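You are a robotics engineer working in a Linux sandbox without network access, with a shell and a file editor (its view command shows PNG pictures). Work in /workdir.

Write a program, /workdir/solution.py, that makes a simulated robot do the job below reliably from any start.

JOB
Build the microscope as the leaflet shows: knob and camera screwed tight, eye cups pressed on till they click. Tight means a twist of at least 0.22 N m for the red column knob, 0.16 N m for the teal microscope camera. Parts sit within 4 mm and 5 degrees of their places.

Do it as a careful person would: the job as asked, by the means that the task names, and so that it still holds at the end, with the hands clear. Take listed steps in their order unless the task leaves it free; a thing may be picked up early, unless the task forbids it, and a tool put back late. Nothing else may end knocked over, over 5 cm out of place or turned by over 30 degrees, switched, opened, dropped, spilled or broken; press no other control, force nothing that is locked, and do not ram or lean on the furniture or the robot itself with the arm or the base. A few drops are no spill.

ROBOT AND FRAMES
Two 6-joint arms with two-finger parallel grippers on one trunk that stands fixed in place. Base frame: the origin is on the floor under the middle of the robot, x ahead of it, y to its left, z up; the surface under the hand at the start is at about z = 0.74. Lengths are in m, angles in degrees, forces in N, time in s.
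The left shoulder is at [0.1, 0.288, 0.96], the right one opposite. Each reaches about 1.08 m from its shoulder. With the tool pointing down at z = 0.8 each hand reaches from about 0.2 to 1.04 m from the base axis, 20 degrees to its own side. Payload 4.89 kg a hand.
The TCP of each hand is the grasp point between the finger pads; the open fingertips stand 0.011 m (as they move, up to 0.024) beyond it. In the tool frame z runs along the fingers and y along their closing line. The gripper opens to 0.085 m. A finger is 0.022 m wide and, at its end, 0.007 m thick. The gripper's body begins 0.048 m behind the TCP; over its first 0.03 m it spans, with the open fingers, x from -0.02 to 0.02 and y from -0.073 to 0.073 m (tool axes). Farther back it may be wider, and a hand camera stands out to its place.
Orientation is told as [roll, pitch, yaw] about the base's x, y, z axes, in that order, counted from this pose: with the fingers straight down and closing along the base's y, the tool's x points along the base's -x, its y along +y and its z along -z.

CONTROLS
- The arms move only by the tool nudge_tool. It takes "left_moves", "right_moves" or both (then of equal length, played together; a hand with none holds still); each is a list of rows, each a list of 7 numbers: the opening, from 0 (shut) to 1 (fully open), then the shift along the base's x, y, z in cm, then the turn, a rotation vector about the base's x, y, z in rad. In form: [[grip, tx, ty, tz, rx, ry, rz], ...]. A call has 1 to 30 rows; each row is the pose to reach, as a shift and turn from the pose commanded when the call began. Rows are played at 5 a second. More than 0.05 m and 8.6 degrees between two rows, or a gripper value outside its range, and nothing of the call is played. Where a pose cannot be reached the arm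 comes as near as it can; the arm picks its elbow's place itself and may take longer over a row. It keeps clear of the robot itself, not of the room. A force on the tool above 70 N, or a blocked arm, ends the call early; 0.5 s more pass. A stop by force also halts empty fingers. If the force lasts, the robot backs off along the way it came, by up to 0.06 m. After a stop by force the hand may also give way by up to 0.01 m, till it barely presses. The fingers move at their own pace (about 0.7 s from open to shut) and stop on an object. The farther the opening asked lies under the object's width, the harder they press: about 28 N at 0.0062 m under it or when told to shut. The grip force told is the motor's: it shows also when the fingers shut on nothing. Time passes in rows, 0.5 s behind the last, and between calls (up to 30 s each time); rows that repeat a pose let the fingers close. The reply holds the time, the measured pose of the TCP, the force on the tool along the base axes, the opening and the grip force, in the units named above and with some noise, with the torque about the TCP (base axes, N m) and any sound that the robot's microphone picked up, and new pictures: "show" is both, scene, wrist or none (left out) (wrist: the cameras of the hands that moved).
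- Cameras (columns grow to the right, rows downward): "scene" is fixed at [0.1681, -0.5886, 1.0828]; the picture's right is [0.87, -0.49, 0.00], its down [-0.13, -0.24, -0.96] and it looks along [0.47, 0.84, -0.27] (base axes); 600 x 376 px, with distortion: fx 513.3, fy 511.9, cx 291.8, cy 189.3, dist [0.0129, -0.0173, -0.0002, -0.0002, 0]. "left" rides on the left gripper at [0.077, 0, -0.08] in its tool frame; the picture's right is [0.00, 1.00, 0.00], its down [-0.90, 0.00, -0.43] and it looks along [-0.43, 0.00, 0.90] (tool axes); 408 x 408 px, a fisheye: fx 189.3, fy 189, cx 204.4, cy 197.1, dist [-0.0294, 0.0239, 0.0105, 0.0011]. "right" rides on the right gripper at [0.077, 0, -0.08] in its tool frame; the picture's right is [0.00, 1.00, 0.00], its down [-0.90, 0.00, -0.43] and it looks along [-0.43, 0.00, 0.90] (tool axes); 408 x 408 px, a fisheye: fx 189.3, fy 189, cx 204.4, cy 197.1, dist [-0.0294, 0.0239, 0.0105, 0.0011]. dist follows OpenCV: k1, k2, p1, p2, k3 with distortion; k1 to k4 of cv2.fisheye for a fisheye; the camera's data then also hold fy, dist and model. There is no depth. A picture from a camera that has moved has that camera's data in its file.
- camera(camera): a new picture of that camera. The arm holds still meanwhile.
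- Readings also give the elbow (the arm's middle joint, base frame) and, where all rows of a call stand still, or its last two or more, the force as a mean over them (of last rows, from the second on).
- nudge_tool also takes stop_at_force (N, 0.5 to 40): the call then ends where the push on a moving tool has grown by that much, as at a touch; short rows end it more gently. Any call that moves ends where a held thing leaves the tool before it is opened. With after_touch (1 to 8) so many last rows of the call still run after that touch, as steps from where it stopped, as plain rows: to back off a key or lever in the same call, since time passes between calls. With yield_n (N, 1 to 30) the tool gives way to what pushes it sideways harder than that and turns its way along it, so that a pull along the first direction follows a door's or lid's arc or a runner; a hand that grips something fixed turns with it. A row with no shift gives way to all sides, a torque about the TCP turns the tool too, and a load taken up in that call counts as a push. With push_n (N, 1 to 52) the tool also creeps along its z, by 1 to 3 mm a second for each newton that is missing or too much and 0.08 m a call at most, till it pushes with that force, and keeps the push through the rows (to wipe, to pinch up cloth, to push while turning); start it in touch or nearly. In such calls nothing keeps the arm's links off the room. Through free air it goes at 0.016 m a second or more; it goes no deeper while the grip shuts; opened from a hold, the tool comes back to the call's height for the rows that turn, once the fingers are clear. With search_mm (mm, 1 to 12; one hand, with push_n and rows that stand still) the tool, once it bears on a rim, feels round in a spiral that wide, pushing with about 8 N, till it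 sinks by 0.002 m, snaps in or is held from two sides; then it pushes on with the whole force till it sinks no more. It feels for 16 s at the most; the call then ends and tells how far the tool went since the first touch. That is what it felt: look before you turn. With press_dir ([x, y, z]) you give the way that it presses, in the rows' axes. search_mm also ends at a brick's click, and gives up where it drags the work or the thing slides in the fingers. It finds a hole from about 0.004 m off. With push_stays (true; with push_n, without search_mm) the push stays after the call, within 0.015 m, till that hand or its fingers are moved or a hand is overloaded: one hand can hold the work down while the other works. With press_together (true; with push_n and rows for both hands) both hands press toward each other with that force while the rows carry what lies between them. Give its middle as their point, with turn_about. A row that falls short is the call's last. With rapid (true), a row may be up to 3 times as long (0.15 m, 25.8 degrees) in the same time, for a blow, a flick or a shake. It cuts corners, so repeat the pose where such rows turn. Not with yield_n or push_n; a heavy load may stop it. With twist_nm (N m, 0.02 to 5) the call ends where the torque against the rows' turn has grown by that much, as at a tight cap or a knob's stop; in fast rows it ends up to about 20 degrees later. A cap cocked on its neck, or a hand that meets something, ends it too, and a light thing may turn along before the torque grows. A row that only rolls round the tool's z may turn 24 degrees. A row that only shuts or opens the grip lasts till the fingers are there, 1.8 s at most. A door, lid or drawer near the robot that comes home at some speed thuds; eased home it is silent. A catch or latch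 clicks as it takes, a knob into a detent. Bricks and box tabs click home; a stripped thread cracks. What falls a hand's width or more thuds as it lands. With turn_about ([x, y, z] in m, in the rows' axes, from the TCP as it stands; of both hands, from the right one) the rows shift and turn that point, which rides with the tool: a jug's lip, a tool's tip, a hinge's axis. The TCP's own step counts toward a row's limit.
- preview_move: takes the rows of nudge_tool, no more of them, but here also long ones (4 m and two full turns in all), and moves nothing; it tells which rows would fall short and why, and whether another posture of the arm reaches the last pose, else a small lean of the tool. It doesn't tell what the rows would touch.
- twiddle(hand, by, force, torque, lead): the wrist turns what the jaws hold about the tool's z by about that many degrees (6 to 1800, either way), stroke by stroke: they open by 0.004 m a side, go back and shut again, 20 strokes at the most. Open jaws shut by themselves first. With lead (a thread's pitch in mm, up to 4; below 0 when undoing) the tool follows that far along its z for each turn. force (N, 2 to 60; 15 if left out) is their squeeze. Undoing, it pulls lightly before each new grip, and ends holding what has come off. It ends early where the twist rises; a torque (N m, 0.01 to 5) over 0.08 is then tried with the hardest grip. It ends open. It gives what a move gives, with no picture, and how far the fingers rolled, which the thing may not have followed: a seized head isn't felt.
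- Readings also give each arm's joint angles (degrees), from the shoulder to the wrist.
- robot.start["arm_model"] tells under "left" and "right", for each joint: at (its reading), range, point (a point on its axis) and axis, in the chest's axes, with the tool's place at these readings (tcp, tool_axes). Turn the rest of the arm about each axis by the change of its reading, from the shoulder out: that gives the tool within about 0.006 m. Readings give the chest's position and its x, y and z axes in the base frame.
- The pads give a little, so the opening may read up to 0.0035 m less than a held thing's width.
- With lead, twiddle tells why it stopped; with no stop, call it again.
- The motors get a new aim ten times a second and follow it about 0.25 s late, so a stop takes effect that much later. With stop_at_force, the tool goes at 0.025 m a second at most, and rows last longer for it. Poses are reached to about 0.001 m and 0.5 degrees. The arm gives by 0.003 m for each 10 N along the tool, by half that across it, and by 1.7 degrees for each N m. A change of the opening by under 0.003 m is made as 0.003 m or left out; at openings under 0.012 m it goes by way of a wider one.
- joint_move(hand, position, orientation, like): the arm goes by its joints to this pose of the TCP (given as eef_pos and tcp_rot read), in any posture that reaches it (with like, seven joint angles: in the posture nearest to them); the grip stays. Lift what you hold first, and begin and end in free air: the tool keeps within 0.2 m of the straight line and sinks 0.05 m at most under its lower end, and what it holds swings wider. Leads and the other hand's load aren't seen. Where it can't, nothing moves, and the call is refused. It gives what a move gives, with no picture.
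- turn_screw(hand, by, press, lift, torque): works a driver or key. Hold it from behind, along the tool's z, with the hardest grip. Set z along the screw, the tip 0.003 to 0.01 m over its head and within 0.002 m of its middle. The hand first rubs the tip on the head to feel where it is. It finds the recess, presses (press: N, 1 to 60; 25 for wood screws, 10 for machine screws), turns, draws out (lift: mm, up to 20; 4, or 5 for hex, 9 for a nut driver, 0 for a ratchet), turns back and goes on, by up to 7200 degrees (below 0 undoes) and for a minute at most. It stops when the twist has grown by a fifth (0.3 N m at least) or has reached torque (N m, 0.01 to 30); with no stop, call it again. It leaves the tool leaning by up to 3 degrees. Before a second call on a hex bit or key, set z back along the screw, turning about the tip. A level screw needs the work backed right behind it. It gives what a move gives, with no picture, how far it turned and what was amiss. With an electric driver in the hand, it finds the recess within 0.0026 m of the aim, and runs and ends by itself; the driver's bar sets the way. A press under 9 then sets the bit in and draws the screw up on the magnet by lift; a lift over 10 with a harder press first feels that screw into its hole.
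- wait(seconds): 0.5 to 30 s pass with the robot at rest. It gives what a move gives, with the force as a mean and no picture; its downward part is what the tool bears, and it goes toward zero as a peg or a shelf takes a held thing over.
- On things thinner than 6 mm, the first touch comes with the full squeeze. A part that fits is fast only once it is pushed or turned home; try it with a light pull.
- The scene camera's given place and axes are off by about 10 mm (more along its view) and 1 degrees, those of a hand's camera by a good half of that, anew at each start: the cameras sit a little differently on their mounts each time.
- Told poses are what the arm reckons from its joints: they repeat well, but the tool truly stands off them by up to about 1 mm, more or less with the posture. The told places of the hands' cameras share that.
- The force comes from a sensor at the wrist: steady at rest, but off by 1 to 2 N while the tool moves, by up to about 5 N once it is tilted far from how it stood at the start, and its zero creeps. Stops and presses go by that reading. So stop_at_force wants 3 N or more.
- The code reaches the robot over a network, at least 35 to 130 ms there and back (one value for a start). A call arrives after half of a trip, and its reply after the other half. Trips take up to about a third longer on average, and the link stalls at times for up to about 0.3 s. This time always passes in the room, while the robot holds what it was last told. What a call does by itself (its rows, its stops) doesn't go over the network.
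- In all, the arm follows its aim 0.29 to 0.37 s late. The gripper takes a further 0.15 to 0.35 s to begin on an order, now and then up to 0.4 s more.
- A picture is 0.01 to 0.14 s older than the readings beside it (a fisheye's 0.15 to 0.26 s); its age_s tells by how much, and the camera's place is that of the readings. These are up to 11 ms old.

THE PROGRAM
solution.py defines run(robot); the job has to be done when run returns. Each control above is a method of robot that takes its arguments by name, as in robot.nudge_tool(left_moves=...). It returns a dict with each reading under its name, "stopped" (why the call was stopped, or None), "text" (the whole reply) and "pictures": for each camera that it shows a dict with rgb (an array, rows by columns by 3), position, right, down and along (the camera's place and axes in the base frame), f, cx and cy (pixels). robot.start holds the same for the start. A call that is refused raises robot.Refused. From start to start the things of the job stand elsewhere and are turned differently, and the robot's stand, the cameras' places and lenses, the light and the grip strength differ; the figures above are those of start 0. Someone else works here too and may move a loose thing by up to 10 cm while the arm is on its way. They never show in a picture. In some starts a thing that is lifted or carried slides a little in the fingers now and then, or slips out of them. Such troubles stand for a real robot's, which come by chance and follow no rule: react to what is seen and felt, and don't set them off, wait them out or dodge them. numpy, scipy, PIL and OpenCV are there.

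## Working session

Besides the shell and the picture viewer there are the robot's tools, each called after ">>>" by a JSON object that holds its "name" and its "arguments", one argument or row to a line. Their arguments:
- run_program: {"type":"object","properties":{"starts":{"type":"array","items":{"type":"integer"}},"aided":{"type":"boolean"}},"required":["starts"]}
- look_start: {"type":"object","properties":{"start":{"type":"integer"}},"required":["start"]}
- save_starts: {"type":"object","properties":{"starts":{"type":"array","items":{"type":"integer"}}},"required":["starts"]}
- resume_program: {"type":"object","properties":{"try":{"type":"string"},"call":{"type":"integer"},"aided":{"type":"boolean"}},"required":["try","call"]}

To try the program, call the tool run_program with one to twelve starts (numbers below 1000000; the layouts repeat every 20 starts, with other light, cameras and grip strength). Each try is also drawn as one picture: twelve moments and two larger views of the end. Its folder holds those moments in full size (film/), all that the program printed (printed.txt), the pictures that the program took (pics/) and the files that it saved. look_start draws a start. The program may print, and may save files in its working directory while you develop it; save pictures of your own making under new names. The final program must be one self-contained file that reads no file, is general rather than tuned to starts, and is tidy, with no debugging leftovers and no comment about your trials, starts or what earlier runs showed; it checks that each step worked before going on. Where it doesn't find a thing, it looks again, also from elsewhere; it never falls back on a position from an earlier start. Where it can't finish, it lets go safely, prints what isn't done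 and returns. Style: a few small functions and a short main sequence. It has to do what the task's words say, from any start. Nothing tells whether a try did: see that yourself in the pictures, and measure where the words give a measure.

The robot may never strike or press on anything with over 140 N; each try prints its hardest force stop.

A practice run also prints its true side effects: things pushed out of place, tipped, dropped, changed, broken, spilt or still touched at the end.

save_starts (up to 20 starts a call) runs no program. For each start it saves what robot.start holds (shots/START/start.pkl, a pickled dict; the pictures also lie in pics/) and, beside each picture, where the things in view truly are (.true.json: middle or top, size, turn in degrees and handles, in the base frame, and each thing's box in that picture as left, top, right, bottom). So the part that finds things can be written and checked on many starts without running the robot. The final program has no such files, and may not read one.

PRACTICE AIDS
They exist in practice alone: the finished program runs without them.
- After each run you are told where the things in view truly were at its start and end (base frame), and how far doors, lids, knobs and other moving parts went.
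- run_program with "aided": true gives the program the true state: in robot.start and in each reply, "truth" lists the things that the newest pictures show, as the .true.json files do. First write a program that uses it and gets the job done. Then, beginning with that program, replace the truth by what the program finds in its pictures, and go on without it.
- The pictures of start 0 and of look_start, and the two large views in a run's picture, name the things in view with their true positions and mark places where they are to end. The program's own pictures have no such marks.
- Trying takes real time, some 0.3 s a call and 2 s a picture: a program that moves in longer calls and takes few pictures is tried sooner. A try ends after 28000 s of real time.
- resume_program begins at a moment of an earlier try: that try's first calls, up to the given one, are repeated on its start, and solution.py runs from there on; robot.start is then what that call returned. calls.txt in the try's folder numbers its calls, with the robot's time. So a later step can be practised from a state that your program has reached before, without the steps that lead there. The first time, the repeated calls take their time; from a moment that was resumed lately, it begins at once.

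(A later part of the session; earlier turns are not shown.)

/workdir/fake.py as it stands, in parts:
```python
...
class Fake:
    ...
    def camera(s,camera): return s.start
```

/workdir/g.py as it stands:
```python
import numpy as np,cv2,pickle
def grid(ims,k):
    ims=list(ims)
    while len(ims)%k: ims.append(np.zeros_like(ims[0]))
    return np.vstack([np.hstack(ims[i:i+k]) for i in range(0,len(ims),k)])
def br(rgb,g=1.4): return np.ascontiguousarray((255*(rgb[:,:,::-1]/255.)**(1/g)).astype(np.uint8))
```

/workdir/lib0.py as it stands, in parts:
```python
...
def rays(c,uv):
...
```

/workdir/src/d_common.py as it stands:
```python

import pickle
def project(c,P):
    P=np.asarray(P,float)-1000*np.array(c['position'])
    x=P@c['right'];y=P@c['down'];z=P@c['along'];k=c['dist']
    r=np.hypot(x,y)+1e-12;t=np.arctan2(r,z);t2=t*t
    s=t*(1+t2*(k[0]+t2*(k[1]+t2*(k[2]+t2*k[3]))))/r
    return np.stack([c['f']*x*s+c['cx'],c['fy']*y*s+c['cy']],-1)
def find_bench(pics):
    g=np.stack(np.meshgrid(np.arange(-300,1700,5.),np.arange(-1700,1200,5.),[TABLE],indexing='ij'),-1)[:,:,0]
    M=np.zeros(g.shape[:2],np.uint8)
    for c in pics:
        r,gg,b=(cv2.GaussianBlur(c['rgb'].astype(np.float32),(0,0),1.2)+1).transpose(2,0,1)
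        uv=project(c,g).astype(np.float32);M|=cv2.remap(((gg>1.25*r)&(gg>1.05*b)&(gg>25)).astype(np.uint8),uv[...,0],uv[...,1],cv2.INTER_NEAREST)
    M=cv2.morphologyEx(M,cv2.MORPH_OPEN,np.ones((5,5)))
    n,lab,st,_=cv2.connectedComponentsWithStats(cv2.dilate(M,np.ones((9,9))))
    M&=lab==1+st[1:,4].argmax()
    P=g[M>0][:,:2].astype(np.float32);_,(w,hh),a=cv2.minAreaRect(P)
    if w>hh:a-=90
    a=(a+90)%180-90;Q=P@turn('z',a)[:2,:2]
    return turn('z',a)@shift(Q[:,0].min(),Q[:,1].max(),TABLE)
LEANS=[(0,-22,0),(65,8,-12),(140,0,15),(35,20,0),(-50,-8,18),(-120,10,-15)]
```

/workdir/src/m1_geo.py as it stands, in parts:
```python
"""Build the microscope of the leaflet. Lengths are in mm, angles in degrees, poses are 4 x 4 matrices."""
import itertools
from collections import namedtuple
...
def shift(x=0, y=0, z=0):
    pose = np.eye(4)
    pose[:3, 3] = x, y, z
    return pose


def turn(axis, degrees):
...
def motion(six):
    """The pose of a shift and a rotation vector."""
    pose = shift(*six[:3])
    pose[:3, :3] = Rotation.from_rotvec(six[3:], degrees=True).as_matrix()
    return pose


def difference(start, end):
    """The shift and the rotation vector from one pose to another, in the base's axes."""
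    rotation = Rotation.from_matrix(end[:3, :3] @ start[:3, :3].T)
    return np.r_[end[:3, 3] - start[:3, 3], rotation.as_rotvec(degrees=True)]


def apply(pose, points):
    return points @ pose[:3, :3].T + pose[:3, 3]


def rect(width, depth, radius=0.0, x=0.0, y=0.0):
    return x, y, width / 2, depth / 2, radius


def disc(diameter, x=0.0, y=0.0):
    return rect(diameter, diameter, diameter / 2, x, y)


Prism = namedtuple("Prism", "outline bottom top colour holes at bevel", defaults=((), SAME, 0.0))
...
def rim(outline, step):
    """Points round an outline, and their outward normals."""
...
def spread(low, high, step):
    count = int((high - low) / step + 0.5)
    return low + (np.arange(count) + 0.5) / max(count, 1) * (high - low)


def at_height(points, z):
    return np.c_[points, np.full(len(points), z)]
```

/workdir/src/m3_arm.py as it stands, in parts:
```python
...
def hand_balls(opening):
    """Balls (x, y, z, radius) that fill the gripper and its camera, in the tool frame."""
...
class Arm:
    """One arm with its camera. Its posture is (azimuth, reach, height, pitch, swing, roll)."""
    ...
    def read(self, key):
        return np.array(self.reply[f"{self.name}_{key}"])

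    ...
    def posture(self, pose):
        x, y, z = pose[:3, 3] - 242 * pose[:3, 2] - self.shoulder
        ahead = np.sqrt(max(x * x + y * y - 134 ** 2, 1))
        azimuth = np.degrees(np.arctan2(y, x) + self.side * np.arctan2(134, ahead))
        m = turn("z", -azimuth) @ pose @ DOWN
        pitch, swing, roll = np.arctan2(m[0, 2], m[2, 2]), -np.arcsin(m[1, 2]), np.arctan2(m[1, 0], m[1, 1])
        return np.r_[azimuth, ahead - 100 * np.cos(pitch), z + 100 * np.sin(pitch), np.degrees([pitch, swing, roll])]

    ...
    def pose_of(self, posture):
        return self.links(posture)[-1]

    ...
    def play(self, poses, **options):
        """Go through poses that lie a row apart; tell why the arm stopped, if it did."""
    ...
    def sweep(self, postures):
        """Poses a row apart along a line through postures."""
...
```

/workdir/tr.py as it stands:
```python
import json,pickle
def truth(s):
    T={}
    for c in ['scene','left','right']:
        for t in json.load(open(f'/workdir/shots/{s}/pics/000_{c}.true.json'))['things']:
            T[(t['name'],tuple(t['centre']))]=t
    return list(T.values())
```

```bash
cd /workdir; cat > src/d_room.py <<'EOF'
def run(robot):
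    arms=[Arm(robot,n) for n in('left','right')]
    bench=find_bench([robot.start['pictures'][n] for n in('left','right')]);binv=inv(bench)
    def go(arm,q):
        arm.play(arm.sweep([arm.posture(arm.pose),q])+[arm.pose_of(q)]*2)
        e=difference(arm.pose,arm.pose_of(q))
        if arm.reply['stopped'] or np.abs(e).max()>2:print(arm.name,q.round(),e.round(1),arm.reply['stopped'])
    shots=[]
    yaw=np.degrees(np.arctan2(bench[1,0],bench[0,0]))
    if yaw<-20:
        go(arms[0],np.array([-45,230,430,0,0,0.]));arm=arms[1]
        Q=((-5,450,400,-20,60,90),(5,500,450,20,60,90),(10,620,350,10,60,90),(10,640,200,10,60,90),(0,400,380,-70,0,165))
    else:
        go(arms[1],np.array([-30,350,430,0,0,0.]));arm=arms[0]
        Q=((-25,500,400,0,60,90),(-25,400,450,30,60,90),(-35,620,350,30,55,90),(-25,300,250,30,60,90),(-25,400,380,-70,0,165))
    for q in Q:
        go(arm,np.array(q,float))
        c=robot.camera(camera=arm.name)
        shots.append(dict(c['pictures'][arm.name],hand=arm.name,tool=arm.pose,width=85))
    pickle.dump(dict(shots=shots,bench=bench),open('shots.pkl','wb'))
EOF
cat src/m1_geo.py src/m3_arm.py src/d_common.py src/d_room.py > solution.py
```

```text
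(no output)
```

>>> {"name": "run_program", "arguments": {
  "starts": [112,107,113]
}}

```text
start 112: the program ran to its end; ended at 19 s after 11 calls; force stops 0; side effects: none; picture: runs/008_start112/film.png
truly, at the start (base frame, m): microscope base middle [0.794, -0.388, 0.84], turned 45.0 degrees; white heat pad middle [0.686, -0.568, 0.744], turned 41.0 degrees; blue board holder middle [0.754, -0.159, 0.746], turned -169.0 degrees; beige jaw middle [0.816, -0.062, 0.752], turned -131.0 degrees; beige jaw middle [0.901, -0.013, 0.752], turned 137.0 degrees; long spacer middle [0.496, -0.526, 0.76], turned 153.0 degrees; ring light middle [1.037, -0.193, 0.754], turned 78.0 degrees; focus arm middle [0.887, -0.252, 0.765], turned -135.0 degrees; short spacer middle [0.397, -0.475, 0.751], turned 43.0 degrees; zoom body middle [0.608, -0.53, 0.782], turned -141.0 degrees; binocular head middle [0.647, -0.735, 0.77], turned 166.0 degrees; eyepiece middle [0.67, -0.219, 0.764], turned 82.0 degrees; eyepiece middle [0.579, -0.369, 0.764], turned 15.0 degrees; camera adapter middle [0.504, -0.439, 0.761], turned -122.0 degrees; red column knob middle [0.618, -0.257, 0.748], turned 97.0 degrees; rubber eye cup middle [0.457, -0.592, 0.747], turned 0.0 degrees
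truly, at the end (base frame, m): microscope base middle [0.794, -0.388, 0.84], turned 45.0 degrees; white heat pad middle [0.686, -0.568, 0.744], turned 41.0 degrees; blue board holder middle [0.754, -0.159, 0.746], turned -169.0 degrees; beige jaw middle [0.816, -0.062, 0.752], turned -131.0 degrees; beige jaw middle [0.901, -0.013, 0.752], turned 137.0 degrees; long spacer middle [0.496, -0.526, 0.76], turned 153.0 degrees; ring light middle [1.037, -0.193, 0.754], turned 78.0 degrees; focus arm middle [0.887, -0.252, 0.765], turned -135.0 degrees; short spacer middle [0.397, -0.475, 0.751], turned 43.0 degrees; zoom body middle [0.608, -0.53, 0.782], turned -141.0 degrees; binocular head middle [0.647, -0.735, 0.77], turned 166.0 degrees; eyepiece middle [0.67, -0.219, 0.764], turned 82.0 degrees; eyepiece middle [0.579, -0.369, 0.764], turned 15.0 degrees; camera adapter middle [0.504, -0.439, 0.761], turned -122.0 degrees; red column knob middle [0.618, -0.257, 0.748], turned 97.0 degrees; rubber eye cup middle [0.457, -0.592, 0.747], turned 0.0 degrees

start 107: the program ran to its end; ended at 23 s after 11 calls; force stops 0; side effects: none; picture: runs/008_start107/film.png
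truly, at the start (base frame, m): microscope base middle [0.806, 0.38, 0.84], turned -88.0 degrees; white heat pad middle [0.833, 0.128, 0.744], turned -94.0 degrees; blue board holder middle [0.598, 0.453, 0.746], turned -82.0 degrees; beige jaw middle [0.627, 0.627, 0.752], turned 173.0 degrees; beige jaw middle [0.634, 0.696, 0.752], turned -55.0 degrees; long spacer middle [0.708, 0.195, 0.76], turned -131.0 degrees; ring light middle [0.859, 0.689, 0.754], turned -152.0 degrees; focus arm middle [0.73, 0.54, 0.765], turned -94.0 degrees; short spacer middle [0.711, -0.067, 0.751], turned 77.0 degrees; zoom body middle [0.632, 0.311, 0.782], turned 63.0 degrees; binocular head middle [1.034, 0.03, 0.77], turned 157.0 degrees; eyepiece middle [0.744, 0.111, 0.764], turned 55.0 degrees; eyepiece middle [0.604, 0.136, 0.764], turned 167.0 degrees; camera adapter middle [0.931, 0.105, 0.761], turned 98.0 degrees; red column knob middle [0.78, -0.051, 0.748], turned 73.0 degrees; rubber eye cup middle [0.665, 0.097, 0.747], turned -35.0 degrees
truly, at the end (base frame, m): microscope base middle [0.806, 0.38, 0.84], turned -88.0 degrees; white heat pad middle [0.833, 0.128, 0.744], turned -94.0 degrees; blue board holder middle [0.598, 0.453, 0.746], turned -82.0 degrees; beige jaw middle [0.627, 0.627, 0.752], turned 173.0 degrees; beige jaw middle [0.634, 0.696, 0.752], turned -55.0 degrees; long spacer middle [0.708, 0.195, 0.76], turned -131.0 degrees; ring light middle [0.859, 0.689, 0.754], turned -152.0 degrees; focus arm middle [0.73, 0.54, 0.765], turned -94.0 degrees; short spacer middle [0.711, -0.067, 0.751], turned 77.0 degrees; zoom body middle [0.632, 0.311, 0.782], turned 63.0 degrees; binocular head middle [1.034, 0.03, 0.77], turned 157.0 degrees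; eyepiece middle [0.744, 0.111, 0.764], turned 55.0 degrees; eyepiece middle [0.604, 0.136, 0.764], turned 167.0 degrees; camera adapter middle [0.931, 0.105, 0.761], turned 98.0 degrees; red column knob middle [0.78, -0.051, 0.748], turned 73.0 degrees; rubber eye cup middle [0.665, 0.097, 0.747], turned -35.0 degrees

start 113: the program ran to its end; ended at 23 s after 11 calls; force stops 0; side effects: none; picture: runs/008_start113/film.png
truly, at the start (base frame, m): microscope base middle [0.449, 0.257, 0.84], turned 93.0 degrees; white heat pad middle [0.534, 0.064, 0.744], turned -7.0 degrees; blue board holder middle [0.307, 0.429, 0.746], turned 69.0 degrees; beige jaw middle [0.281, 0.583, 0.752], turned 63.0 degrees; beige jaw middle [0.379, 0.544, 0.752], turned 23.0 degrees; long spacer middle [0.276, 0.197, 0.76], turned 108.0 degrees; ring light middle [0.505, 0.567, 0.754], turned -176.0 degrees; focus arm middle [0.48, 0.405, 0.765], turned -88.0 degrees; short spacer middle [0.244, -0.044, 0.751], turned 58.0 degrees; zoom body middle [0.32, 0.017, 0.782], turned -86.0 degrees; binocular head middle [0.612, -0.072, 0.77], turned 24.0 degrees; eyepiece middle [0.345, 0.093, 0.764], turned 38.0 degrees; eyepiece middle [0.516, -0.038, 0.764], turned -72.0 degrees; camera adapter middle [0.46, -0.174, 0.761], turned 24.0 degrees; red column knob middle [0.319, -0.19, 0.748], turned 92.0 degrees; rubber eye cup middle [0.219, 0.101, 0.747], turned 87.0 degrees
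truly, at the end (base frame, m): microscope base middle [0.449, 0.257, 0.84], turned 93.0 degrees; white heat pad middle [0.534, 0.064, 0.744], turned -7.0 degrees; ring light middle [0.505, 0.567, 0.754], turned -176.0 degrees; focus arm middle [0.48, 0.405, 0.765], turned -88.0 degrees; short spacer middle [0.244, -0.044, 0.751], turned 58.0 degrees; zoom body middle [0.32, 0.017, 0.782], turned -86.0 degrees; binocular head middle [0.612, -0.072, 0.77], turned 24.0 degrees; eyepiece middle [0.345, 0.093, 0.764], turned 38.0 degrees; eyepiece middle [0.516, -0.038, 0.764], turned -72.0 degrees; camera adapter middle [0.46, -0.174, 0.761], turned 24.0 degrees; red column knob middle [0.319, -0.19, 0.748], turned 92.0 degrees; teal microscope camera middle [0.375, -0.1, 0.759], turned -86.0 degrees; meter dial middle [0.543, -0.633, 0.782], turned to 0.0 degrees (shut 0.0, open 135.0); test jig middle [0.54, -0.453, 0.759], turned -90.0 degrees; orange multimeter middle [0.555, -0.633, 0.758], turned -90.0 degrees; wiring chart middle [0.786, -0.568, 0.873], turned -90.0 degrees
truly, parts that move: meter dial turns from 0 (shut) to 135 (open) degrees: 0 at the start, 0 to 0 on the way, 0 at the end
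```

```bash
cd /workdir; python3 -c "
from g import *
S=sum([pickle.load(open(f'runs/008_start{n}/shots.pkl','rb'))['shots'] for n in (112,107,113)],[])
cv2.imwrite('v/t.png',grid([br(s['rgb'])[::-1,::-1] for s in S],5))
"
```

```text
(no output)
```

View /workdir/v/t.png

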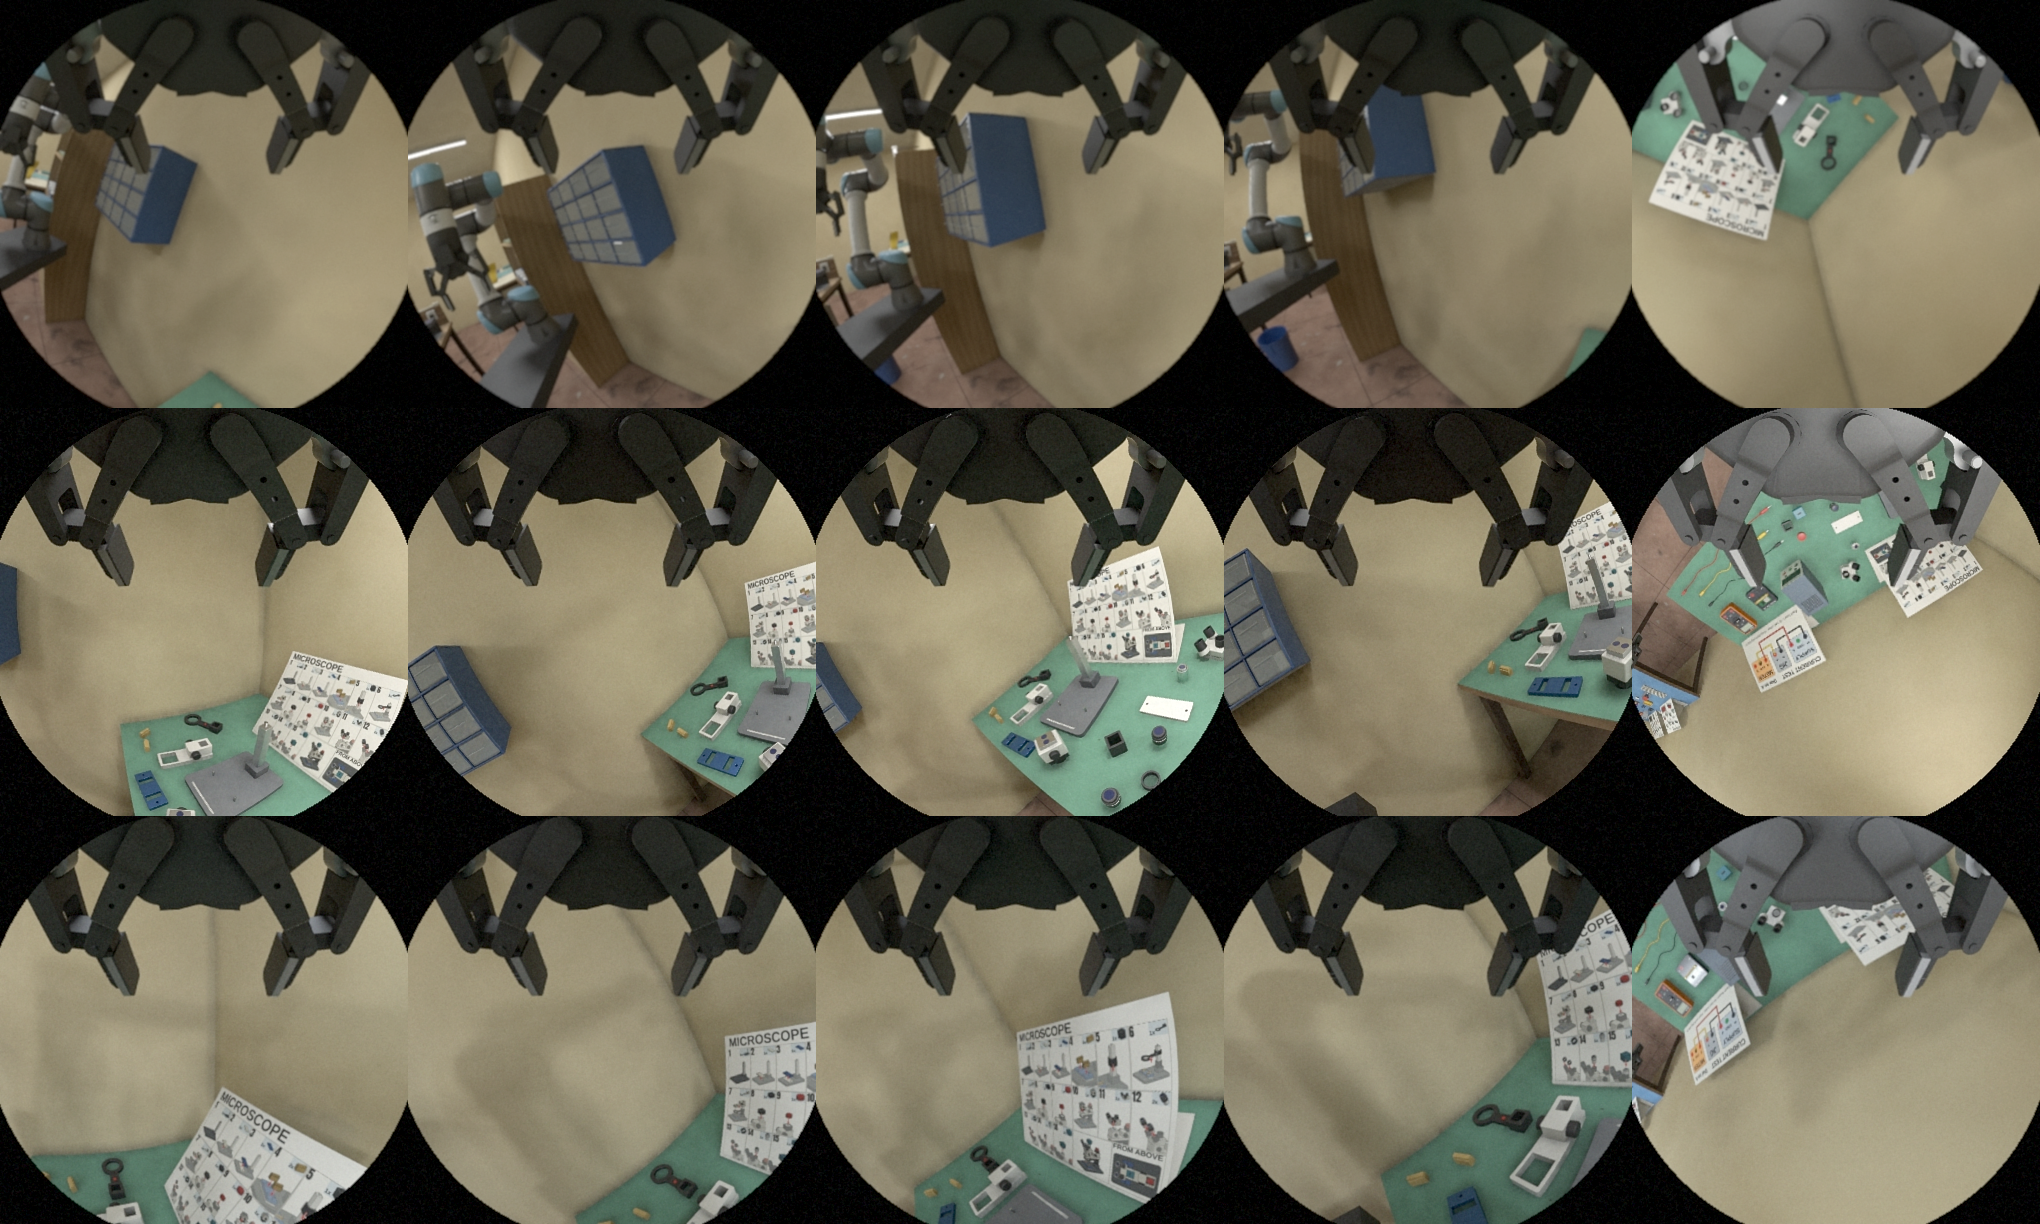

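```bash
cd /workdir; python3 -c "
from lib0 import *
def tri(n,obs):
    d=pickle.load(open(f'runs/008_start{n}/shots.pkl','rb'));A=0;b=0
    for i,u,v in obs:
        c=d['shots'][i];r=rays(c,np.array([407.-u,407-v]));M=np.eye(3)-np.outer(r,r);A=A+M;b=b+M@c['position']
    return (np.linalg.inv(d['bench'])@np.r_[1000*np.linalg.solve(A,b),1])[:3].round()
print(tri(112,[(0,197,160),(1,235,146),(2,211,115)]),tri(112,[(0,163,146),(1,197,150),(2,152,114)]),tri(112,[(0,168,244),(1,267,240),(2,229,228),(3,211,172)]),tri(112,[(0,134,243),(1,235,265),(2,175,246)]))
print(tri(107,[(1,103,327),(3,86,257),(2,46,304)]),tri(107,[(1,95,345),(3,74,260),(2,34,318)]))
"
```

```text
[-355.   48.  613.] [-342. -118.  601.] [-351.   40.  310.] [-349. -111.  311.]
[-351.  -64.  308.] [-353. -185.  312.]
```

```bash
cd /workdir/src && cat > m1b_parts.py <<'EOF'


# ---------------------------------------------------------------- the parts, each with z = 0 at its foot

def pair(make):
    return [make(1), make(-1)]


def side_knobs(diameter, y, z, inner, outer):
    return pair(lambda s: Prism(disc(diameter), inner, outer, "black", at=shift(0, y, z) @ turn("y", 90 * s), bevel=0.5))


def tube_mouth(side):
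    return shift(31 * side, -28.6, 52.7) @ turn("x", 30)


SHAPES = {
    "base": [Prism(rect(170.2, 220.2, 14.7), 0, 18, "grey", bevel=1), Prism(rect(49.5, 49.5, 2, 0, 75), 18, 48, "grey"),
             Prism(rect(24.6, 24.6, 0.5, 0, 75), 48, 187.6, "metal"), Prism(disc(5.7, 0, 75), 187.6, 200, "metal"),
             *pair(lambda s: Prism(disc(5.4, 50 * s, -35), 18, 35, "metal"))],
    "heat pad": [Prism(rect(119.7, 49.9, 3.5), 0, 8, "white", pair(lambda s: disc(6.2, 50 * s)))],
    "board holder": [Prism(rect(119.4, 49.7, 3), 0, 11.8, "blue",
                           pair(lambda s: disc(6.4, 50 * s)) + pair(lambda s: rect(16.7, 40.8, 0, 28 * s)))],
    "jaw": [Prism(rect(15.5, 39.7), 0, 19, "beige"), Prism(rect(9.9, 39.7), 19, 24.8, "beige")],
    "long spacer": [Prism(rect(35.8, 35.8, 3), 0, 40, "black", [rect(25.7, 25.7)])],
    "short spacer": [Prism(rect(35.8, 35.8, 3), 0, 22, "black", [rect(25.7, 25.7)])],
    "ring light": [Prism(rect(39.6, 39.6, 3, 0, 63), 0, 27.8, "black", [rect(25.4, 25.4, 0, 0, 63)]),
                   Prism(disc(72, 0, -47), 0, 11.3, "black", [disc(46.2, 0, -47)]),
                   Prism(rect(28.2, 64, 0, 0, 17), 0, 9, "black"), Prism(disc(8, 0, 14.7), 9, 9.1, "red")],
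    "focus arm": [Prism(rect(55.8, 164, 4), 0, 18, "white", [rect(44.7, 48.7, 0, 0, -50), rect(25.5, 25.5, 0, 0, 60)]),
                  Prism(rect(44, 73.8, 4, 0, 45), 18, 50, "white", [rect(25.5, 25.5, 0, 0, 60)]),
                  *side_knobs(28.6, 26, 34, 22, 36.3)],
    "knob": [Prism(disc(33.5), 0, 16.5, "red", bevel=0.5)],
    "zoom body": [Prism(rect(52, 56, 3), 33, 74.3, "white", bevel=0.7), Prism(rect(35.8, 39.7), 74.3, 84, "metal"),
                  Prism(rect(43.6, 47.6), 14.3, 33, "black"), Prism(disc(36.3), 0, 14.3, "black"),
                  *side_knobs(24.6, 0, 54.3, 26, 34.6), *pair(lambda s: Prism(disc(14, 9 * s), 84, 84.1, "glass"))],
    "head": [Prism(rect(55.7, 63.9, 3, 0, 7.2), 0, 28.5, "white"),
             Prism(disc(29.6, 0, 23.3), 28.5, 52, "black", [disc(25, 0, 23.3)]),
             *pair(lambda s: Prism(disc(29.6), -23.7, 0, "black", [disc(25)], tube_mouth(s))),
             *pair(lambda s: Prism(disc(34), -36, -23.7, "white", (), tube_mouth(s)))],
    "eyepiece": [Prism(disc(22.4), 0, 20, "metal"), Prism(disc(29.7), 20, 39.5, "black"),
                 Prism(disc(25.8), 39.5, 48.5, "black"), Prism(disc(18), 48.5, 48.6, "glass")],
    "eye cup": [Prism(disc(33.8), 0, 14.8, "black", [disc(27.4)])],
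    "adapter": [Prism(disc(22.5), 0, 20.5, "metal"), Prism(disc(30.3), 20.5, 37.3, "metal"),
                Prism(disc(22.7), 37.3, 43, "metal"), Prism(disc(15.6), 43, 43.1, "glass")],
    "camera": [Prism(rect(37.5, 37.5, 2), 6, 38, "teal", bevel=0.6), Prism(disc(31), 0, 6, "black"),
               Prism(rect(6, 15), 38, 38.1, "black")],
}
EOF
cat > m2_view.py <<'EOF'


# ---------------------------------------------------------------- pictures

class View:
    """A picture of a hand's fisheye camera; its place follows the arm's calibration."""

    def __init__(self, arm, picture):
        self.arm, self.lens, self.rgb = arm, picture, picture["rgb"]
        self.tool, self.width = shift(*-arm.offset) @ arm.pose, arm.width
        self.told = shift(*(1000 * np.array(picture["position"])))
        self.told[:3, :3] = np.c_[picture["right"], picture["down"], picture["along"]]
        self.smooth = cv2.GaussianBlur(self.rgb.astype(np.float32), (0, 0), 0.6) + 1

    @property
    def pose(self):
        return shift(*self.arm.offset) @ self.told @ motion(self.arm.mount)

    def bend(self, angle):
        return angle * np.polyval([*self.lens["dist"][::-1], 1], angle * angle)

    def project(self, points):
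        local = apply(inv(self.pose), points)
        radius = np.hypot(local[..., 0], local[..., 1]) + 1e-9
        flat = local[..., :2] * (self.bend(np.arctan2(radius, local[..., 2])) / radius)[..., None]
        return flat * [self.lens["f"], self.lens["fy"]] + [self.lens["cx"], self.lens["cy"]]

    def rays(self, pixels):
        """Directions of pixels, in the camera's axes."""
        flat = (pixels - [self.lens["cx"], self.lens["cy"]]) / [self.lens["f"], self.lens["fy"]]
        radius, angles = norm(flat, axis=-1, keepdims=True) + 1e-9, np.linspace(0, 1.6, 2000)
        angle = np.interp(radius, self.bend(angles), angles)
        return np.concatenate([flat / radius * np.sin(angle), np.cos(angle)], -1)

    def open_area(self):
        """The pixels that show neither the lens's rim nor the hand itself."""
        rays = self.rays(np.indices(self.rgb.shape[1::-1]).T).astype(np.float32)
        hand = hand_balls(self.width)
        centres = apply(inv(self.told @ motion(self.arm.mount)) @ self.tool, hand[:, :3])
        area = rays[..., 2] > 0.46
        for centre, radius in zip(centres, hand[:, 3] + 1.5):
            if norm(centre) > radius + 35:
                area &= rays @ centre.astype(np.float32) < np.sqrt(centre @ centre - radius ** 2)
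        return area


def sample(image, pixels, how=cv2.INTER_LINEAR):
    return cv2.remap(image, pixels.astype(np.float32), None, how)


def calibrate(arm, views):
    """Find how the camera sits on the hand, from the features that its pictures share."""
    sift, features, matches = cv2.SIFT_create(1500, contrastThreshold=0.02, enable_precise_upscale=True), [], []
    for view in views:
        grey = cv2.cvtColor(view.rgb, cv2.COLOR_RGB2GRAY)
        points, codes = sift.detectAndCompute(grey, cv2.erode(view.open_area().astype(np.uint8), np.ones((9, 9))))
        features.append((view, view.rays(np.array([point.pt for point in points])), codes))
    for (one, rays1, codes1), (two, rays2, codes2) in itertools.combinations(features, 2):
        best = [a for a, b in cv2.BFMatcher().knnMatch(codes1, codes2, k=2) if a.distance < 0.7 * b.distance]
        matches.append((one, rays1[[m.queryIdx for m in best]], two, rays2[[m.trainIdx for m in best]]))

    def errors(mount):
        arm.mount, gaps = mount, [mount / [8, 8, 12, 0.6, 0.6, 0.6] / 3]
        for one, rays1, two, rays2 in matches:
            a, b, line = rays1 @ one.pose[:3, :3].T, rays2 @ two.pose[:3, :3].T, two.pose[:3, 3] - one.pose[:3, 3]
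            scale = np.hypot(norm(np.cross(a, line), axis=1), norm(np.cross(b, line), axis=1))
            gaps.append(one.lens["f"] * (np.cross(a, b) @ line) / scale)
        return np.concatenate(gaps)

    for scale in (3, 1, 0.4):
        arm.mount = least_squares(errors, arm.mount, loss="cauchy", f_scale=scale).x
    return errors(arm.mount)
EOF
cd /workdir; cat > build.sh <<'EOF'
cd /workdir/src; out=$1; shift; cat "$@" > /workdir/$out
EOF
cat > load.py <<'EOF'
import pickle,numpy as np,sol as s
from scipy.spatial.transform import Rotation as Rot
from tr import truth
NAME={'microscope base':'base','white heat pad':'heat pad','blue board holder':'board holder','beige jaw':'jaw','red column knob':'knob','binocular head':'head','camera adapter':'adapter','rubber eye cup':'eye cup','teal microscope camera':'camera'}
def true(n):
    o=[]
    for t in truth(n%20):
        k=NAME.get(t['name'],t['name'])
        if k in s.SHAPES and not any(k==a and np.linalg.norm(T[:2,3]-1000*np.array(t['centre'][:2]))<9 for a,T in o): o.append((k,s.shift(1000*t['centre'][0],1000*t['centre'][1],740)@s.turn('z',t['yaw'])))
    return o
class R: start=None
def load(n,run='007'):
    d=pickle.load(open(f'/workdir/runs/{run}_start{n}/shots.pkl','rb'));arms={h:s.Arm(R,h) for h in('left','right')};V=[]
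    for c in d['shots']:
        a=arms[c['hand']];T=c['tool'];h=c['hand']
        a.reply={h+'_eef_pos':T[:3,3]/1000,h+'_tcp_rot':Rot.from_matrix((T@s.DOWN)[:3,:3]).as_euler('xyz',degrees=True),h+'_gripper_width':c['width']/1000}
        V.append(s.View(a,c))
    return list(arms.values()),V,d['bench']
NS=[100,102,106,107,108,110,111,112,113,119]
EOF
sh build.sh sol.py m1_geo.py m1b_parts.py m2_view.py m3_arm.py; export OMP_NUM_THREADS=1 OPENBLAS_NUM_THREADS=1; python3 -c "
from load import *
from g import *
import time
M={};ims=[]
for n in NS:
    arms,V,B=load(n)
    for a in arms:
        t=time.time();e=s.calibrate(a,[v for v in V if v.arm is a]);print(n,a.name,a.mount.round(2),len(e),(np.abs(e)<.5).sum(),np.median(np.abs(e)).round(2),round(time.time()-t,1));M[n,a.name]=a.mount
    v=V[9];im=br(v.rgb);c=cv2.findContours(v.open_area().astype(np.uint8),cv2.RETR_LIST,cv2.CHAIN_APPROX_NONE)[0];cv2.drawContours(im,c,-1,(0,255,255));ims.append(im)
pickle.dump(M,open('mounts.pkl','wb'));cv2.imwrite('v/t.png',grid(ims[:8],4))
"
```

```text
100 left [ 3.55 -0.15  8.73  0.01  0.2   0.09] 788 546 0.25 1.4
100 right [ 1.82 -5.32 -6.01 -0.16  0.73 -0.73] 708 360 0.47 2.1
102 left [-3.79 -0.22  7.81 -0.3   0.19 -0.17] 979 586 0.29 1.5
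102 right [-1.33  5.15 -0.73 -0.41  0.6   0.94] 747 409 0.41 1.7
106 left [ 5.03 -4.96  3.86 -0.24 -0.03 -0.18] 952 570 0.29 1.8
106 right [ -1.6   -3.97 -11.96  -0.09   0.76   0.06] 579 199 1.72 1.8
107 left [-4.62  2.55 -7.77  0.29 -0.85 -0.36] 700 354 0.48 1.8
107 right [-1.34 -1.88  7.34  0.6  -0.24 -0.35] 810 360 0.67 1.9
108 left [-1.63  6.92  5.88 -0.29  0.68  0.01] 925 570 0.28 1.8
108 right [ 2.01  5.31 -6.94  0.33  0.52 -0.23] 581 260 0.71 1.7
110 left [-6.02  3.11  4.95 -0.43  0.52  0.51] 926 568 0.27 1.4
110 right [ 0.68 -1.    1.59  0.17  0.42  0.09] 729 396 0.39 1.7
111 left [-1.09  6.14  5.16 -0.38 -0.35 -0.96] 1106 675 0.27 1.5
111 right [-1.31  2.54  0.29 -0.15  0.12 -0.42] 502 234 0.65 1.6
112 left [ 1.1   2.95 -7.09 -0.3   0.14 -0.27] 663 312 0.6 1.2
112 right [  4.21  -2.42 -23.39  -0.14   0.23   0.04] 595 300 0.49 1.8
113 left [-1.13  1.38 -4.68 -0.65 -0.13 -0.4 ] 984 568 0.32 1.5
113 right [-4.22  2.67 -5.47  0.06 -0.09 -0.12] 684 357 0.41 2.2
119 left [ 5.22  3.92  3.79 -0.66 -0.25 -0.51] 989 629 0.25 2.0
119 right [ 5.03  1.86 10.85 -0.22  0.22  0.51] 684 380 0.38 2.0
```

View /workdir/v/t.png

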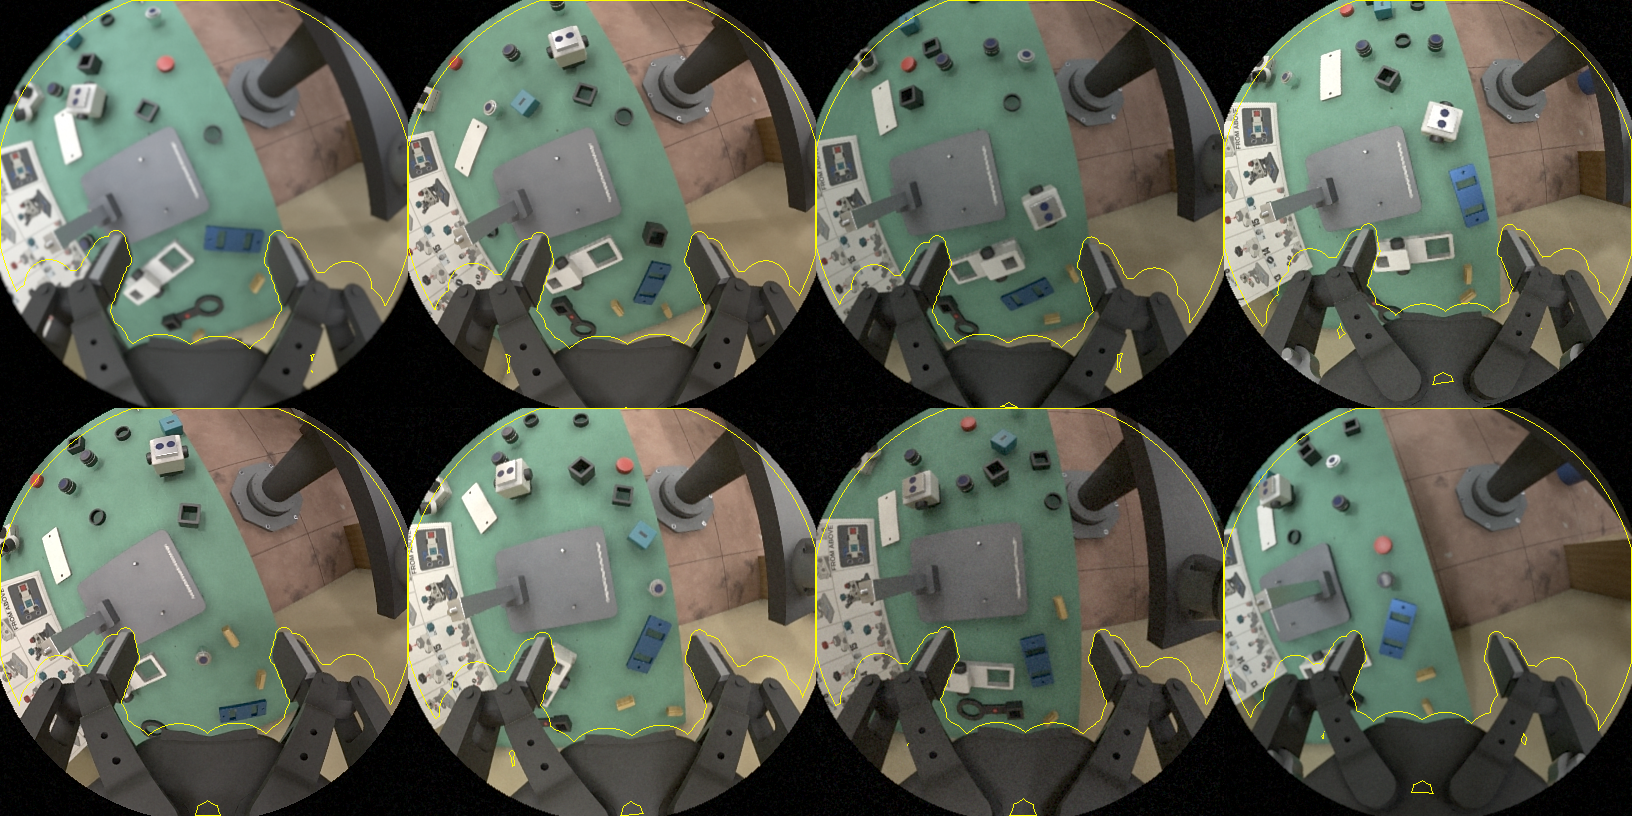

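```bash
cd /workdir/src && python3 - <<'EOF'
s=open('m2_view.py').read()
s=s.replace("area = rays[..., 2] > 0.46","area = (rays[..., 2] > 0.46) & (rays[..., 1] < 0.75)")
s=s.replace("    def open_area(self):","    @functools.cached_property\n    def open_area(self):").replace("view.open_area()","view.open_area")
open('m2_view.py','w').write(s)
s=open('m1_geo.py').read().replace("import itertools","import functools\nimport itertools");open('m1_geo.py','w').write(s)
EOF
cat > m2b_fit.py <<'EOF'


# ---------------------------------------------------------------- fitting shapes to edges

class Thing:
    def __init__(self, name, pose, shape=None):
        self.name, self.pose, self.shape = name, pose, shape or SHAPES[name]
        self.points = np.vstack([apply(p.at, at_height(rim(p.outline, 8)[0], z))
                                 for p in self.shape for z in (p.bottom, (p.bottom + p.top) / 2, p.top)])
        self.radius = norm(self.points, axis=1).max()


def edges(shape, eye, step):
    """Points and directions of a shape's rims, and of its contours as seen from the eye."""
    points, tangents = [], []
    for prism in shape:
        local, found = apply(inv(prism.at), eye), []
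        for outline, bevel in [(prism.outline, prism.bevel)] + [(hole, 0) for hole in prism.holes]:
            ring, normals = rim(outline, step)
            for z in {prism.bottom + bevel, prism.top - bevel}:
                found.append((at_height(ring - bevel * normals, z), at_height(normals @ [[0, 1], [-1, 0]], 0)))
        x, y, a, b, r = prism.outline
        heights = spread(prism.bottom, prism.top, step)
        for corner, side in itertools.product(np.array([[1, 1], [1, -1], [-1, 1], [-1, -1]]), (1, -1)):
            centre = corner * [a - r, b - r] + [x, y]
            sight = local[:2] - centre
            angle = np.arctan2(sight[1], sight[0]) + side * np.arccos(min(1, r / norm(sight)))
            normal = np.array([np.cos(angle), np.sin(angle)])
            if (normal * corner > 0).all() and norm(sight) > r:
                found.append((np.c_[np.tile(centre + r * normal, (len(heights), 1)), heights],
                              np.tile([0, 0, 1.0], (len(heights), 1))))
        points += [apply(prism.at, p) for p, _ in found]
        tangents += [t @ prism.at[:3, :3].T for _, t in found]
    return np.vstack(points), np.vstack(tangents)


def crossing(outline, eye, rays, grow):
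    """Where rays enter and leave an outline."""
    x, y, a, b, r = outline
    angles = np.arange(24) * np.pi / 12
    normals = np.c_[np.cos(angles), np.sin(angles)]
    speed = rays[:, :2] @ normals.T + 1e-12
    at = (np.abs(normals) @ [a - r, b - r] + r + grow + normals @ ([x, y] - eye[:2])) / speed
    return np.where(speed < 0, at, -np.inf).max(1), np.where(speed > 0, at, np.inf).min(1)


def hidden(thing, eye, points, grow):
    """Which points lie behind a thing that is grown by so much."""
    covered = np.zeros(len(points), bool)
    sights, centre = points - eye, thing.pose[:3, 3] - eye
    near = np.flatnonzero(norm(np.cross(sights, centre), axis=1) < (thing.radius + 5) * norm(sights, axis=1))
    for prism in thing.shape if len(near) else ():
        back, more = inv(thing.pose @ prism.at), grow - prism.bevel
        origin, rays = apply(back, eye), sights[near] @ back[:3, :3].T + 1e-12
        ends = (np.array([[prism.bottom - more], [prism.top + more]]) - origin[2]) / rays[:, 2]
        enter, leave = crossing(prism.outline, origin, rays, more)
        enter, leave = np.maximum(enter, ends.min(0)).clip(0), np.minimum(leave, ends.max(0)).clip(None, 1)
        hit = (enter < leave) & (prism.top - prism.bottom + 2 * more > 0)
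        for hole in prism.holes:
            first, last = crossing(hole, origin, rays, -more)
            hit &= (first > enter) | (last < leave)
        covered[near] |= hit
    return covered


def seek(image, pixels, normals, reach):
    """The offset and the strength of the edge next to each pixel, along its normal."""
    steps = np.arange(-reach - 1, reach + 1.1, 0.5)
    lines = pixels[:, None] + normals[:, None] * steps[:, None]
    profile = sum(sample(image, lines + k * (normals @ [[0, 1], [-1, 0]])[:, None], cv2.INTER_CUBIC) for k in (-1, 0, 1))
    slope = norm(profile[:, 2:] - profile[:, :-2], axis=2) / 3
    before, middle, after, steps = slope[:, :-2], slope[:, 1:-1], slope[:, 2:], steps[2:-2]
    merit = middle * (middle >= before) * (middle > after) * np.exp(-(steps / reach) ** 2)
    best = np.arange(len(pixels)), merit.argmax(1)
    bend = np.minimum(before - 2 * middle + after, -1e-6)[best]
    found = merit[best] > 0
    return found * (steps[best[1]] + 0.25 * (before - after)[best] / bend), found * middle[best]


Marks = namedtuple("Marks", "view thing points pixels normals weights")


def measure(view, thing, others, reach):
    """Pair the visible edges of a thing with edges in a picture."""
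    eye = view.pose[:3, 3]
    grain = norm(eye - thing.pose[:3, 3]) / view.lens["f"]
    points, tangents = edges(thing.shape, apply(inv(thing.pose), eye), max(1.5, 2.5 * grain))
    places = apply(thing.pose, points)
    seen = sample(view.open_area.astype(np.uint8), view.project(places)[None], cv2.INTER_NEAREST)[0] > 0
    for other in others:
        seen[seen] = ~hidden(other, eye, places[seen], -0.4 if other is thing else 1.0)
    if seen.sum() < 8:
        return None
    pixels = view.project(places[seen])
    normals = (view.project(apply(thing.pose, points + 0.1 * tangents)[seen]) - pixels) @ [[0, 1], [-1, 0]]
    normals /= norm(normals, axis=1, keepdims=True) + 1e-9
    offsets, strengths = seek(view.smooth, pixels, normals, reach)
    return Marks(view, thing, points[seen], pixels + normals * offsets[:, None], normals, ((strengths - 3) / 12).clip(0, 1))


def misfit(marks):
    return ((marks.view.project(apply(marks.thing.pose, marks.points)) - marks.pixels) * marks.normals).sum(1)


def fit(pairs, others, assign, spreads, reaches):
    """Adjust the numbers that assign() takes till the things match their views; tell the share of edges that do."""
    values, spreads = np.zeros(len(spreads)), np.array(spreads, float)
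    for reach in reaches:
        assign(values)
        marks = list(filter(None, (measure(view, thing, others, reach) for view, thing in pairs)))
        if not marks:
            return 0.0
        weights, slopes = np.concatenate([m.weights for m in marks]), []
        for nudge in np.vstack([np.diag(spreads) * 1e-3, 0 * spreads]):
            assign(values + nudge)
            slopes.append(np.concatenate([misfit(m) for m in marks]))
        errors, step = slopes.pop(), np.zeros(len(values))
        slopes = (np.array(slopes) - errors) * 1e3
        for _ in range(8):
            trusted = slopes * weights / (1 + ((errors + step @ slopes) / (reach / 4)) ** 2) ** 2
            step = -np.linalg.solve(trusted @ slopes.T + np.eye(len(values)), trusted @ errors + values / spreads)
        values += step * spreads
    assign(values)
    return np.mean(weights * (np.abs(errors + step @ slopes) < 0.8))


FLAT = (10, 10, 0, 0, 0, 10)


def locate(thing, views, others, spreads=FLAT, reaches=(5, 3, 2, 1.5), about=None):
    """Fit a thing's pose. The spreads tell how far it may shift and turn in the axes of about, or in its own."""
    about = thing.pose if about is None else about
    free, relative = np.flatnonzero(spreads), inv(about) @ thing.pose

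    def assign(values):
        thing.pose = about @ motion(values @ np.eye(6)[free]) @ relative

    return fit([(view, thing) for view in views], {thing, *others}, assign, np.array(spreads)[free], reaches)


def adjust(arm, views, things, others, reaches, sideways=0.01):
    """Fit the arm's calibration together with the places of things that stand on the bench."""
    mount, offset, poses = arm.mount, arm.offset, [thing.pose for thing in things]

    def assign(values):
        arm.mount, arm.offset = mount + values[:6], offset + values[6:9]
        for thing, pose, (x, y, yaw) in zip(things, poses, values[9:].reshape(-1, 3)):
            thing.pose = pose @ shift(x, y) @ turn("z", yaw)

    pairs = [(view, thing) for view in views for thing in others
             if thing.name in SHAPES and norm(view.pose[:3, 3] - thing.pose[:3, 3]) < 520]
    return fit(pairs, others, assign, [2, 2, 3, 0.2, 0.2, 0.2, sideways, sideways, 3] + [5] * 3 * len(things), reaches)
EOF
cd /workdir; sh build.sh sol.py m1_geo.py m1b_parts.py m2_view.py m2b_fit.py m3_arm.py; export OMP_NUM_THREADS=1 OPENBLAS_NUM_THREADS=1; cat > t_adj.py <<'EOF'
from load import *
from g import *
import time
M=pickle.load(open('mounts.pkl','rb'));O={}
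for n in NS:
    arms,V,B=load(n);T=[s.Thing(k,P) for k,P in true(n)]
    for a in arms:
        a.mount=M[n,a.name];t=time.time()
        q=s.adjust(a,[v for v in V if v.arm is a],[],T,(4,3,2,1.5),3)
        print(n,a.name,M[n,a.name].round(2),(a.mount-M[n,a.name]).round(2),a.offset.round(2),round(q,2),round(time.time()-t,1));O[n,a.name]=a.mount,a.offset
pickle.dump(O,open('mounts2.pkl','wb'))
EOF
python3 t_adj.py
```

```text
100 left [ 3.55 -0.15  8.73  0.01  0.2   0.09] [-0.16 -0.14 -0.39 -0.1   0.01  0.08] [ 0.5  -2.04  2.11] 0.67 3.2
100 right [ 1.82 -5.32 -6.01 -0.16  0.73 -0.73] [-0.21  0.84 -0.52  0.11 -0.    0.04] [ 0.75 -0.09 -0.3 ] 0.79 2.9
102 left [-3.79 -0.22  7.81 -0.3   0.19 -0.17] [-0.1   0.23 -0.39 -0.    0.01  0.  ] [-0.62  0.88  1.05] 0.8 3.2
102 right [-1.33  5.15 -0.73 -0.41  0.6   0.94] [ 0.15  0.7  -0.52  0.07 -0.01  0.05] [ 0.68 -1.16  1.21] 0.66 3.1
106 left [ 5.03 -4.96  3.86 -0.24 -0.03 -0.18] [-0.36 -0.63 -0.62 -0.1   0.1  -0.03] [ 0.68 -0.32  0.98] 0.72 3.4
106 right [ -1.6   -3.97 -11.96  -0.09   0.76   0.06] [ 0.24  1.7  -1.66  0.16 -0.04 -0.1 ] [ 1.13 -0.94  0.39] 0.7 2.3
107 left [-4.62  2.55 -7.77  0.29 -0.85 -0.36] [ 0.8  -0.29  0.27 -0.08 -0.08  0.01] [-0.32 -0.72  0.22] 0.81 3.4
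107 right [-1.34 -1.88  7.34  0.6  -0.24 -0.35] [-0.15 -0.12 -0.81 -0.06  0.   -0.03] [0.99 0.32 0.04] 0.7 3.1
108 left [-1.63  6.92  5.88 -0.29  0.68  0.01] [-0.07 -0.18  0.42  0.05  0.03 -0.07] [0.9  0.63 1.56] 0.8 2.9
108 right [ 2.01  5.31 -6.94  0.33  0.52 -0.23] [-1.57 -0.33  0.99  0.04  0.09  0.09] [-1.1   0.83 -0.66] 0.74 2.2
110 left [-6.02  3.11  4.95 -0.43  0.52  0.51] [ 0.61  0.2  -0.89 -0.09 -0.1   0.11] [-0.42 -0.92  0.45] 0.81 3.1
110 right [ 0.68 -1.    1.59  0.17  0.42  0.09] [-0.47  0.09 -0.2   0.03  0.03 -0.09] [ 0.36  0.36 -0.55] 0.71 2.5
111 left [-1.09  6.14  5.16 -0.38 -0.35 -0.96] [ 0.04  0.32  0.1   0.06  0.   -0.04] [-0.48  0.7   1.73] 0.74 3.1
111 right [-1.31  2.54  0.29 -0.15  0.12 -0.42] [-0.97 -0.18 -0.25 -0.05  0.14  0.02] [-0.04 -0.59  0.28] 0.74 3.7
112 left [ 1.1   2.95 -7.09 -0.3   0.14 -0.27] [ 0.03  0.52  0.87  0.06  0.04 -0.04] [ 1.07 -0.52  2.04] 0.74 2.0
112 right [  4.21  -2.42 -23.39  -0.14   0.23   0.04] [-0.57 -0.11  0.35  0.01  0.01  0.12] [-0.21  0.83 -0.68] 0.64 2.8
113 left [-1.13  1.38 -4.68 -0.65 -0.13 -0.4 ] [ 0.45  0.41  0.08  0.   -0.04  0.02] [-0.36 -1.17  0.77] 0.71 3.1
113 right [-4.22  2.67 -5.47  0.06 -0.09 -0.12] [ 0.63 -0.    0.83  0.08 -0.13  0.11] [0.54 0.35 0.96] 0.72 2.7
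119 left [ 5.22  3.92  3.79 -0.66 -0.25 -0.51] [-0.49 -0.9   0.2  -0.06  0.07 -0.08] [0.83 2.   2.1 ] 0.77 2.9
119 right [ 5.03  1.86 10.85 -0.22  0.22  0.51] [-0.28  0.02 -0.85 -0.03  0.08 -0.08] [ 0.02  0.37 -0.28] 0.72 3.3
```

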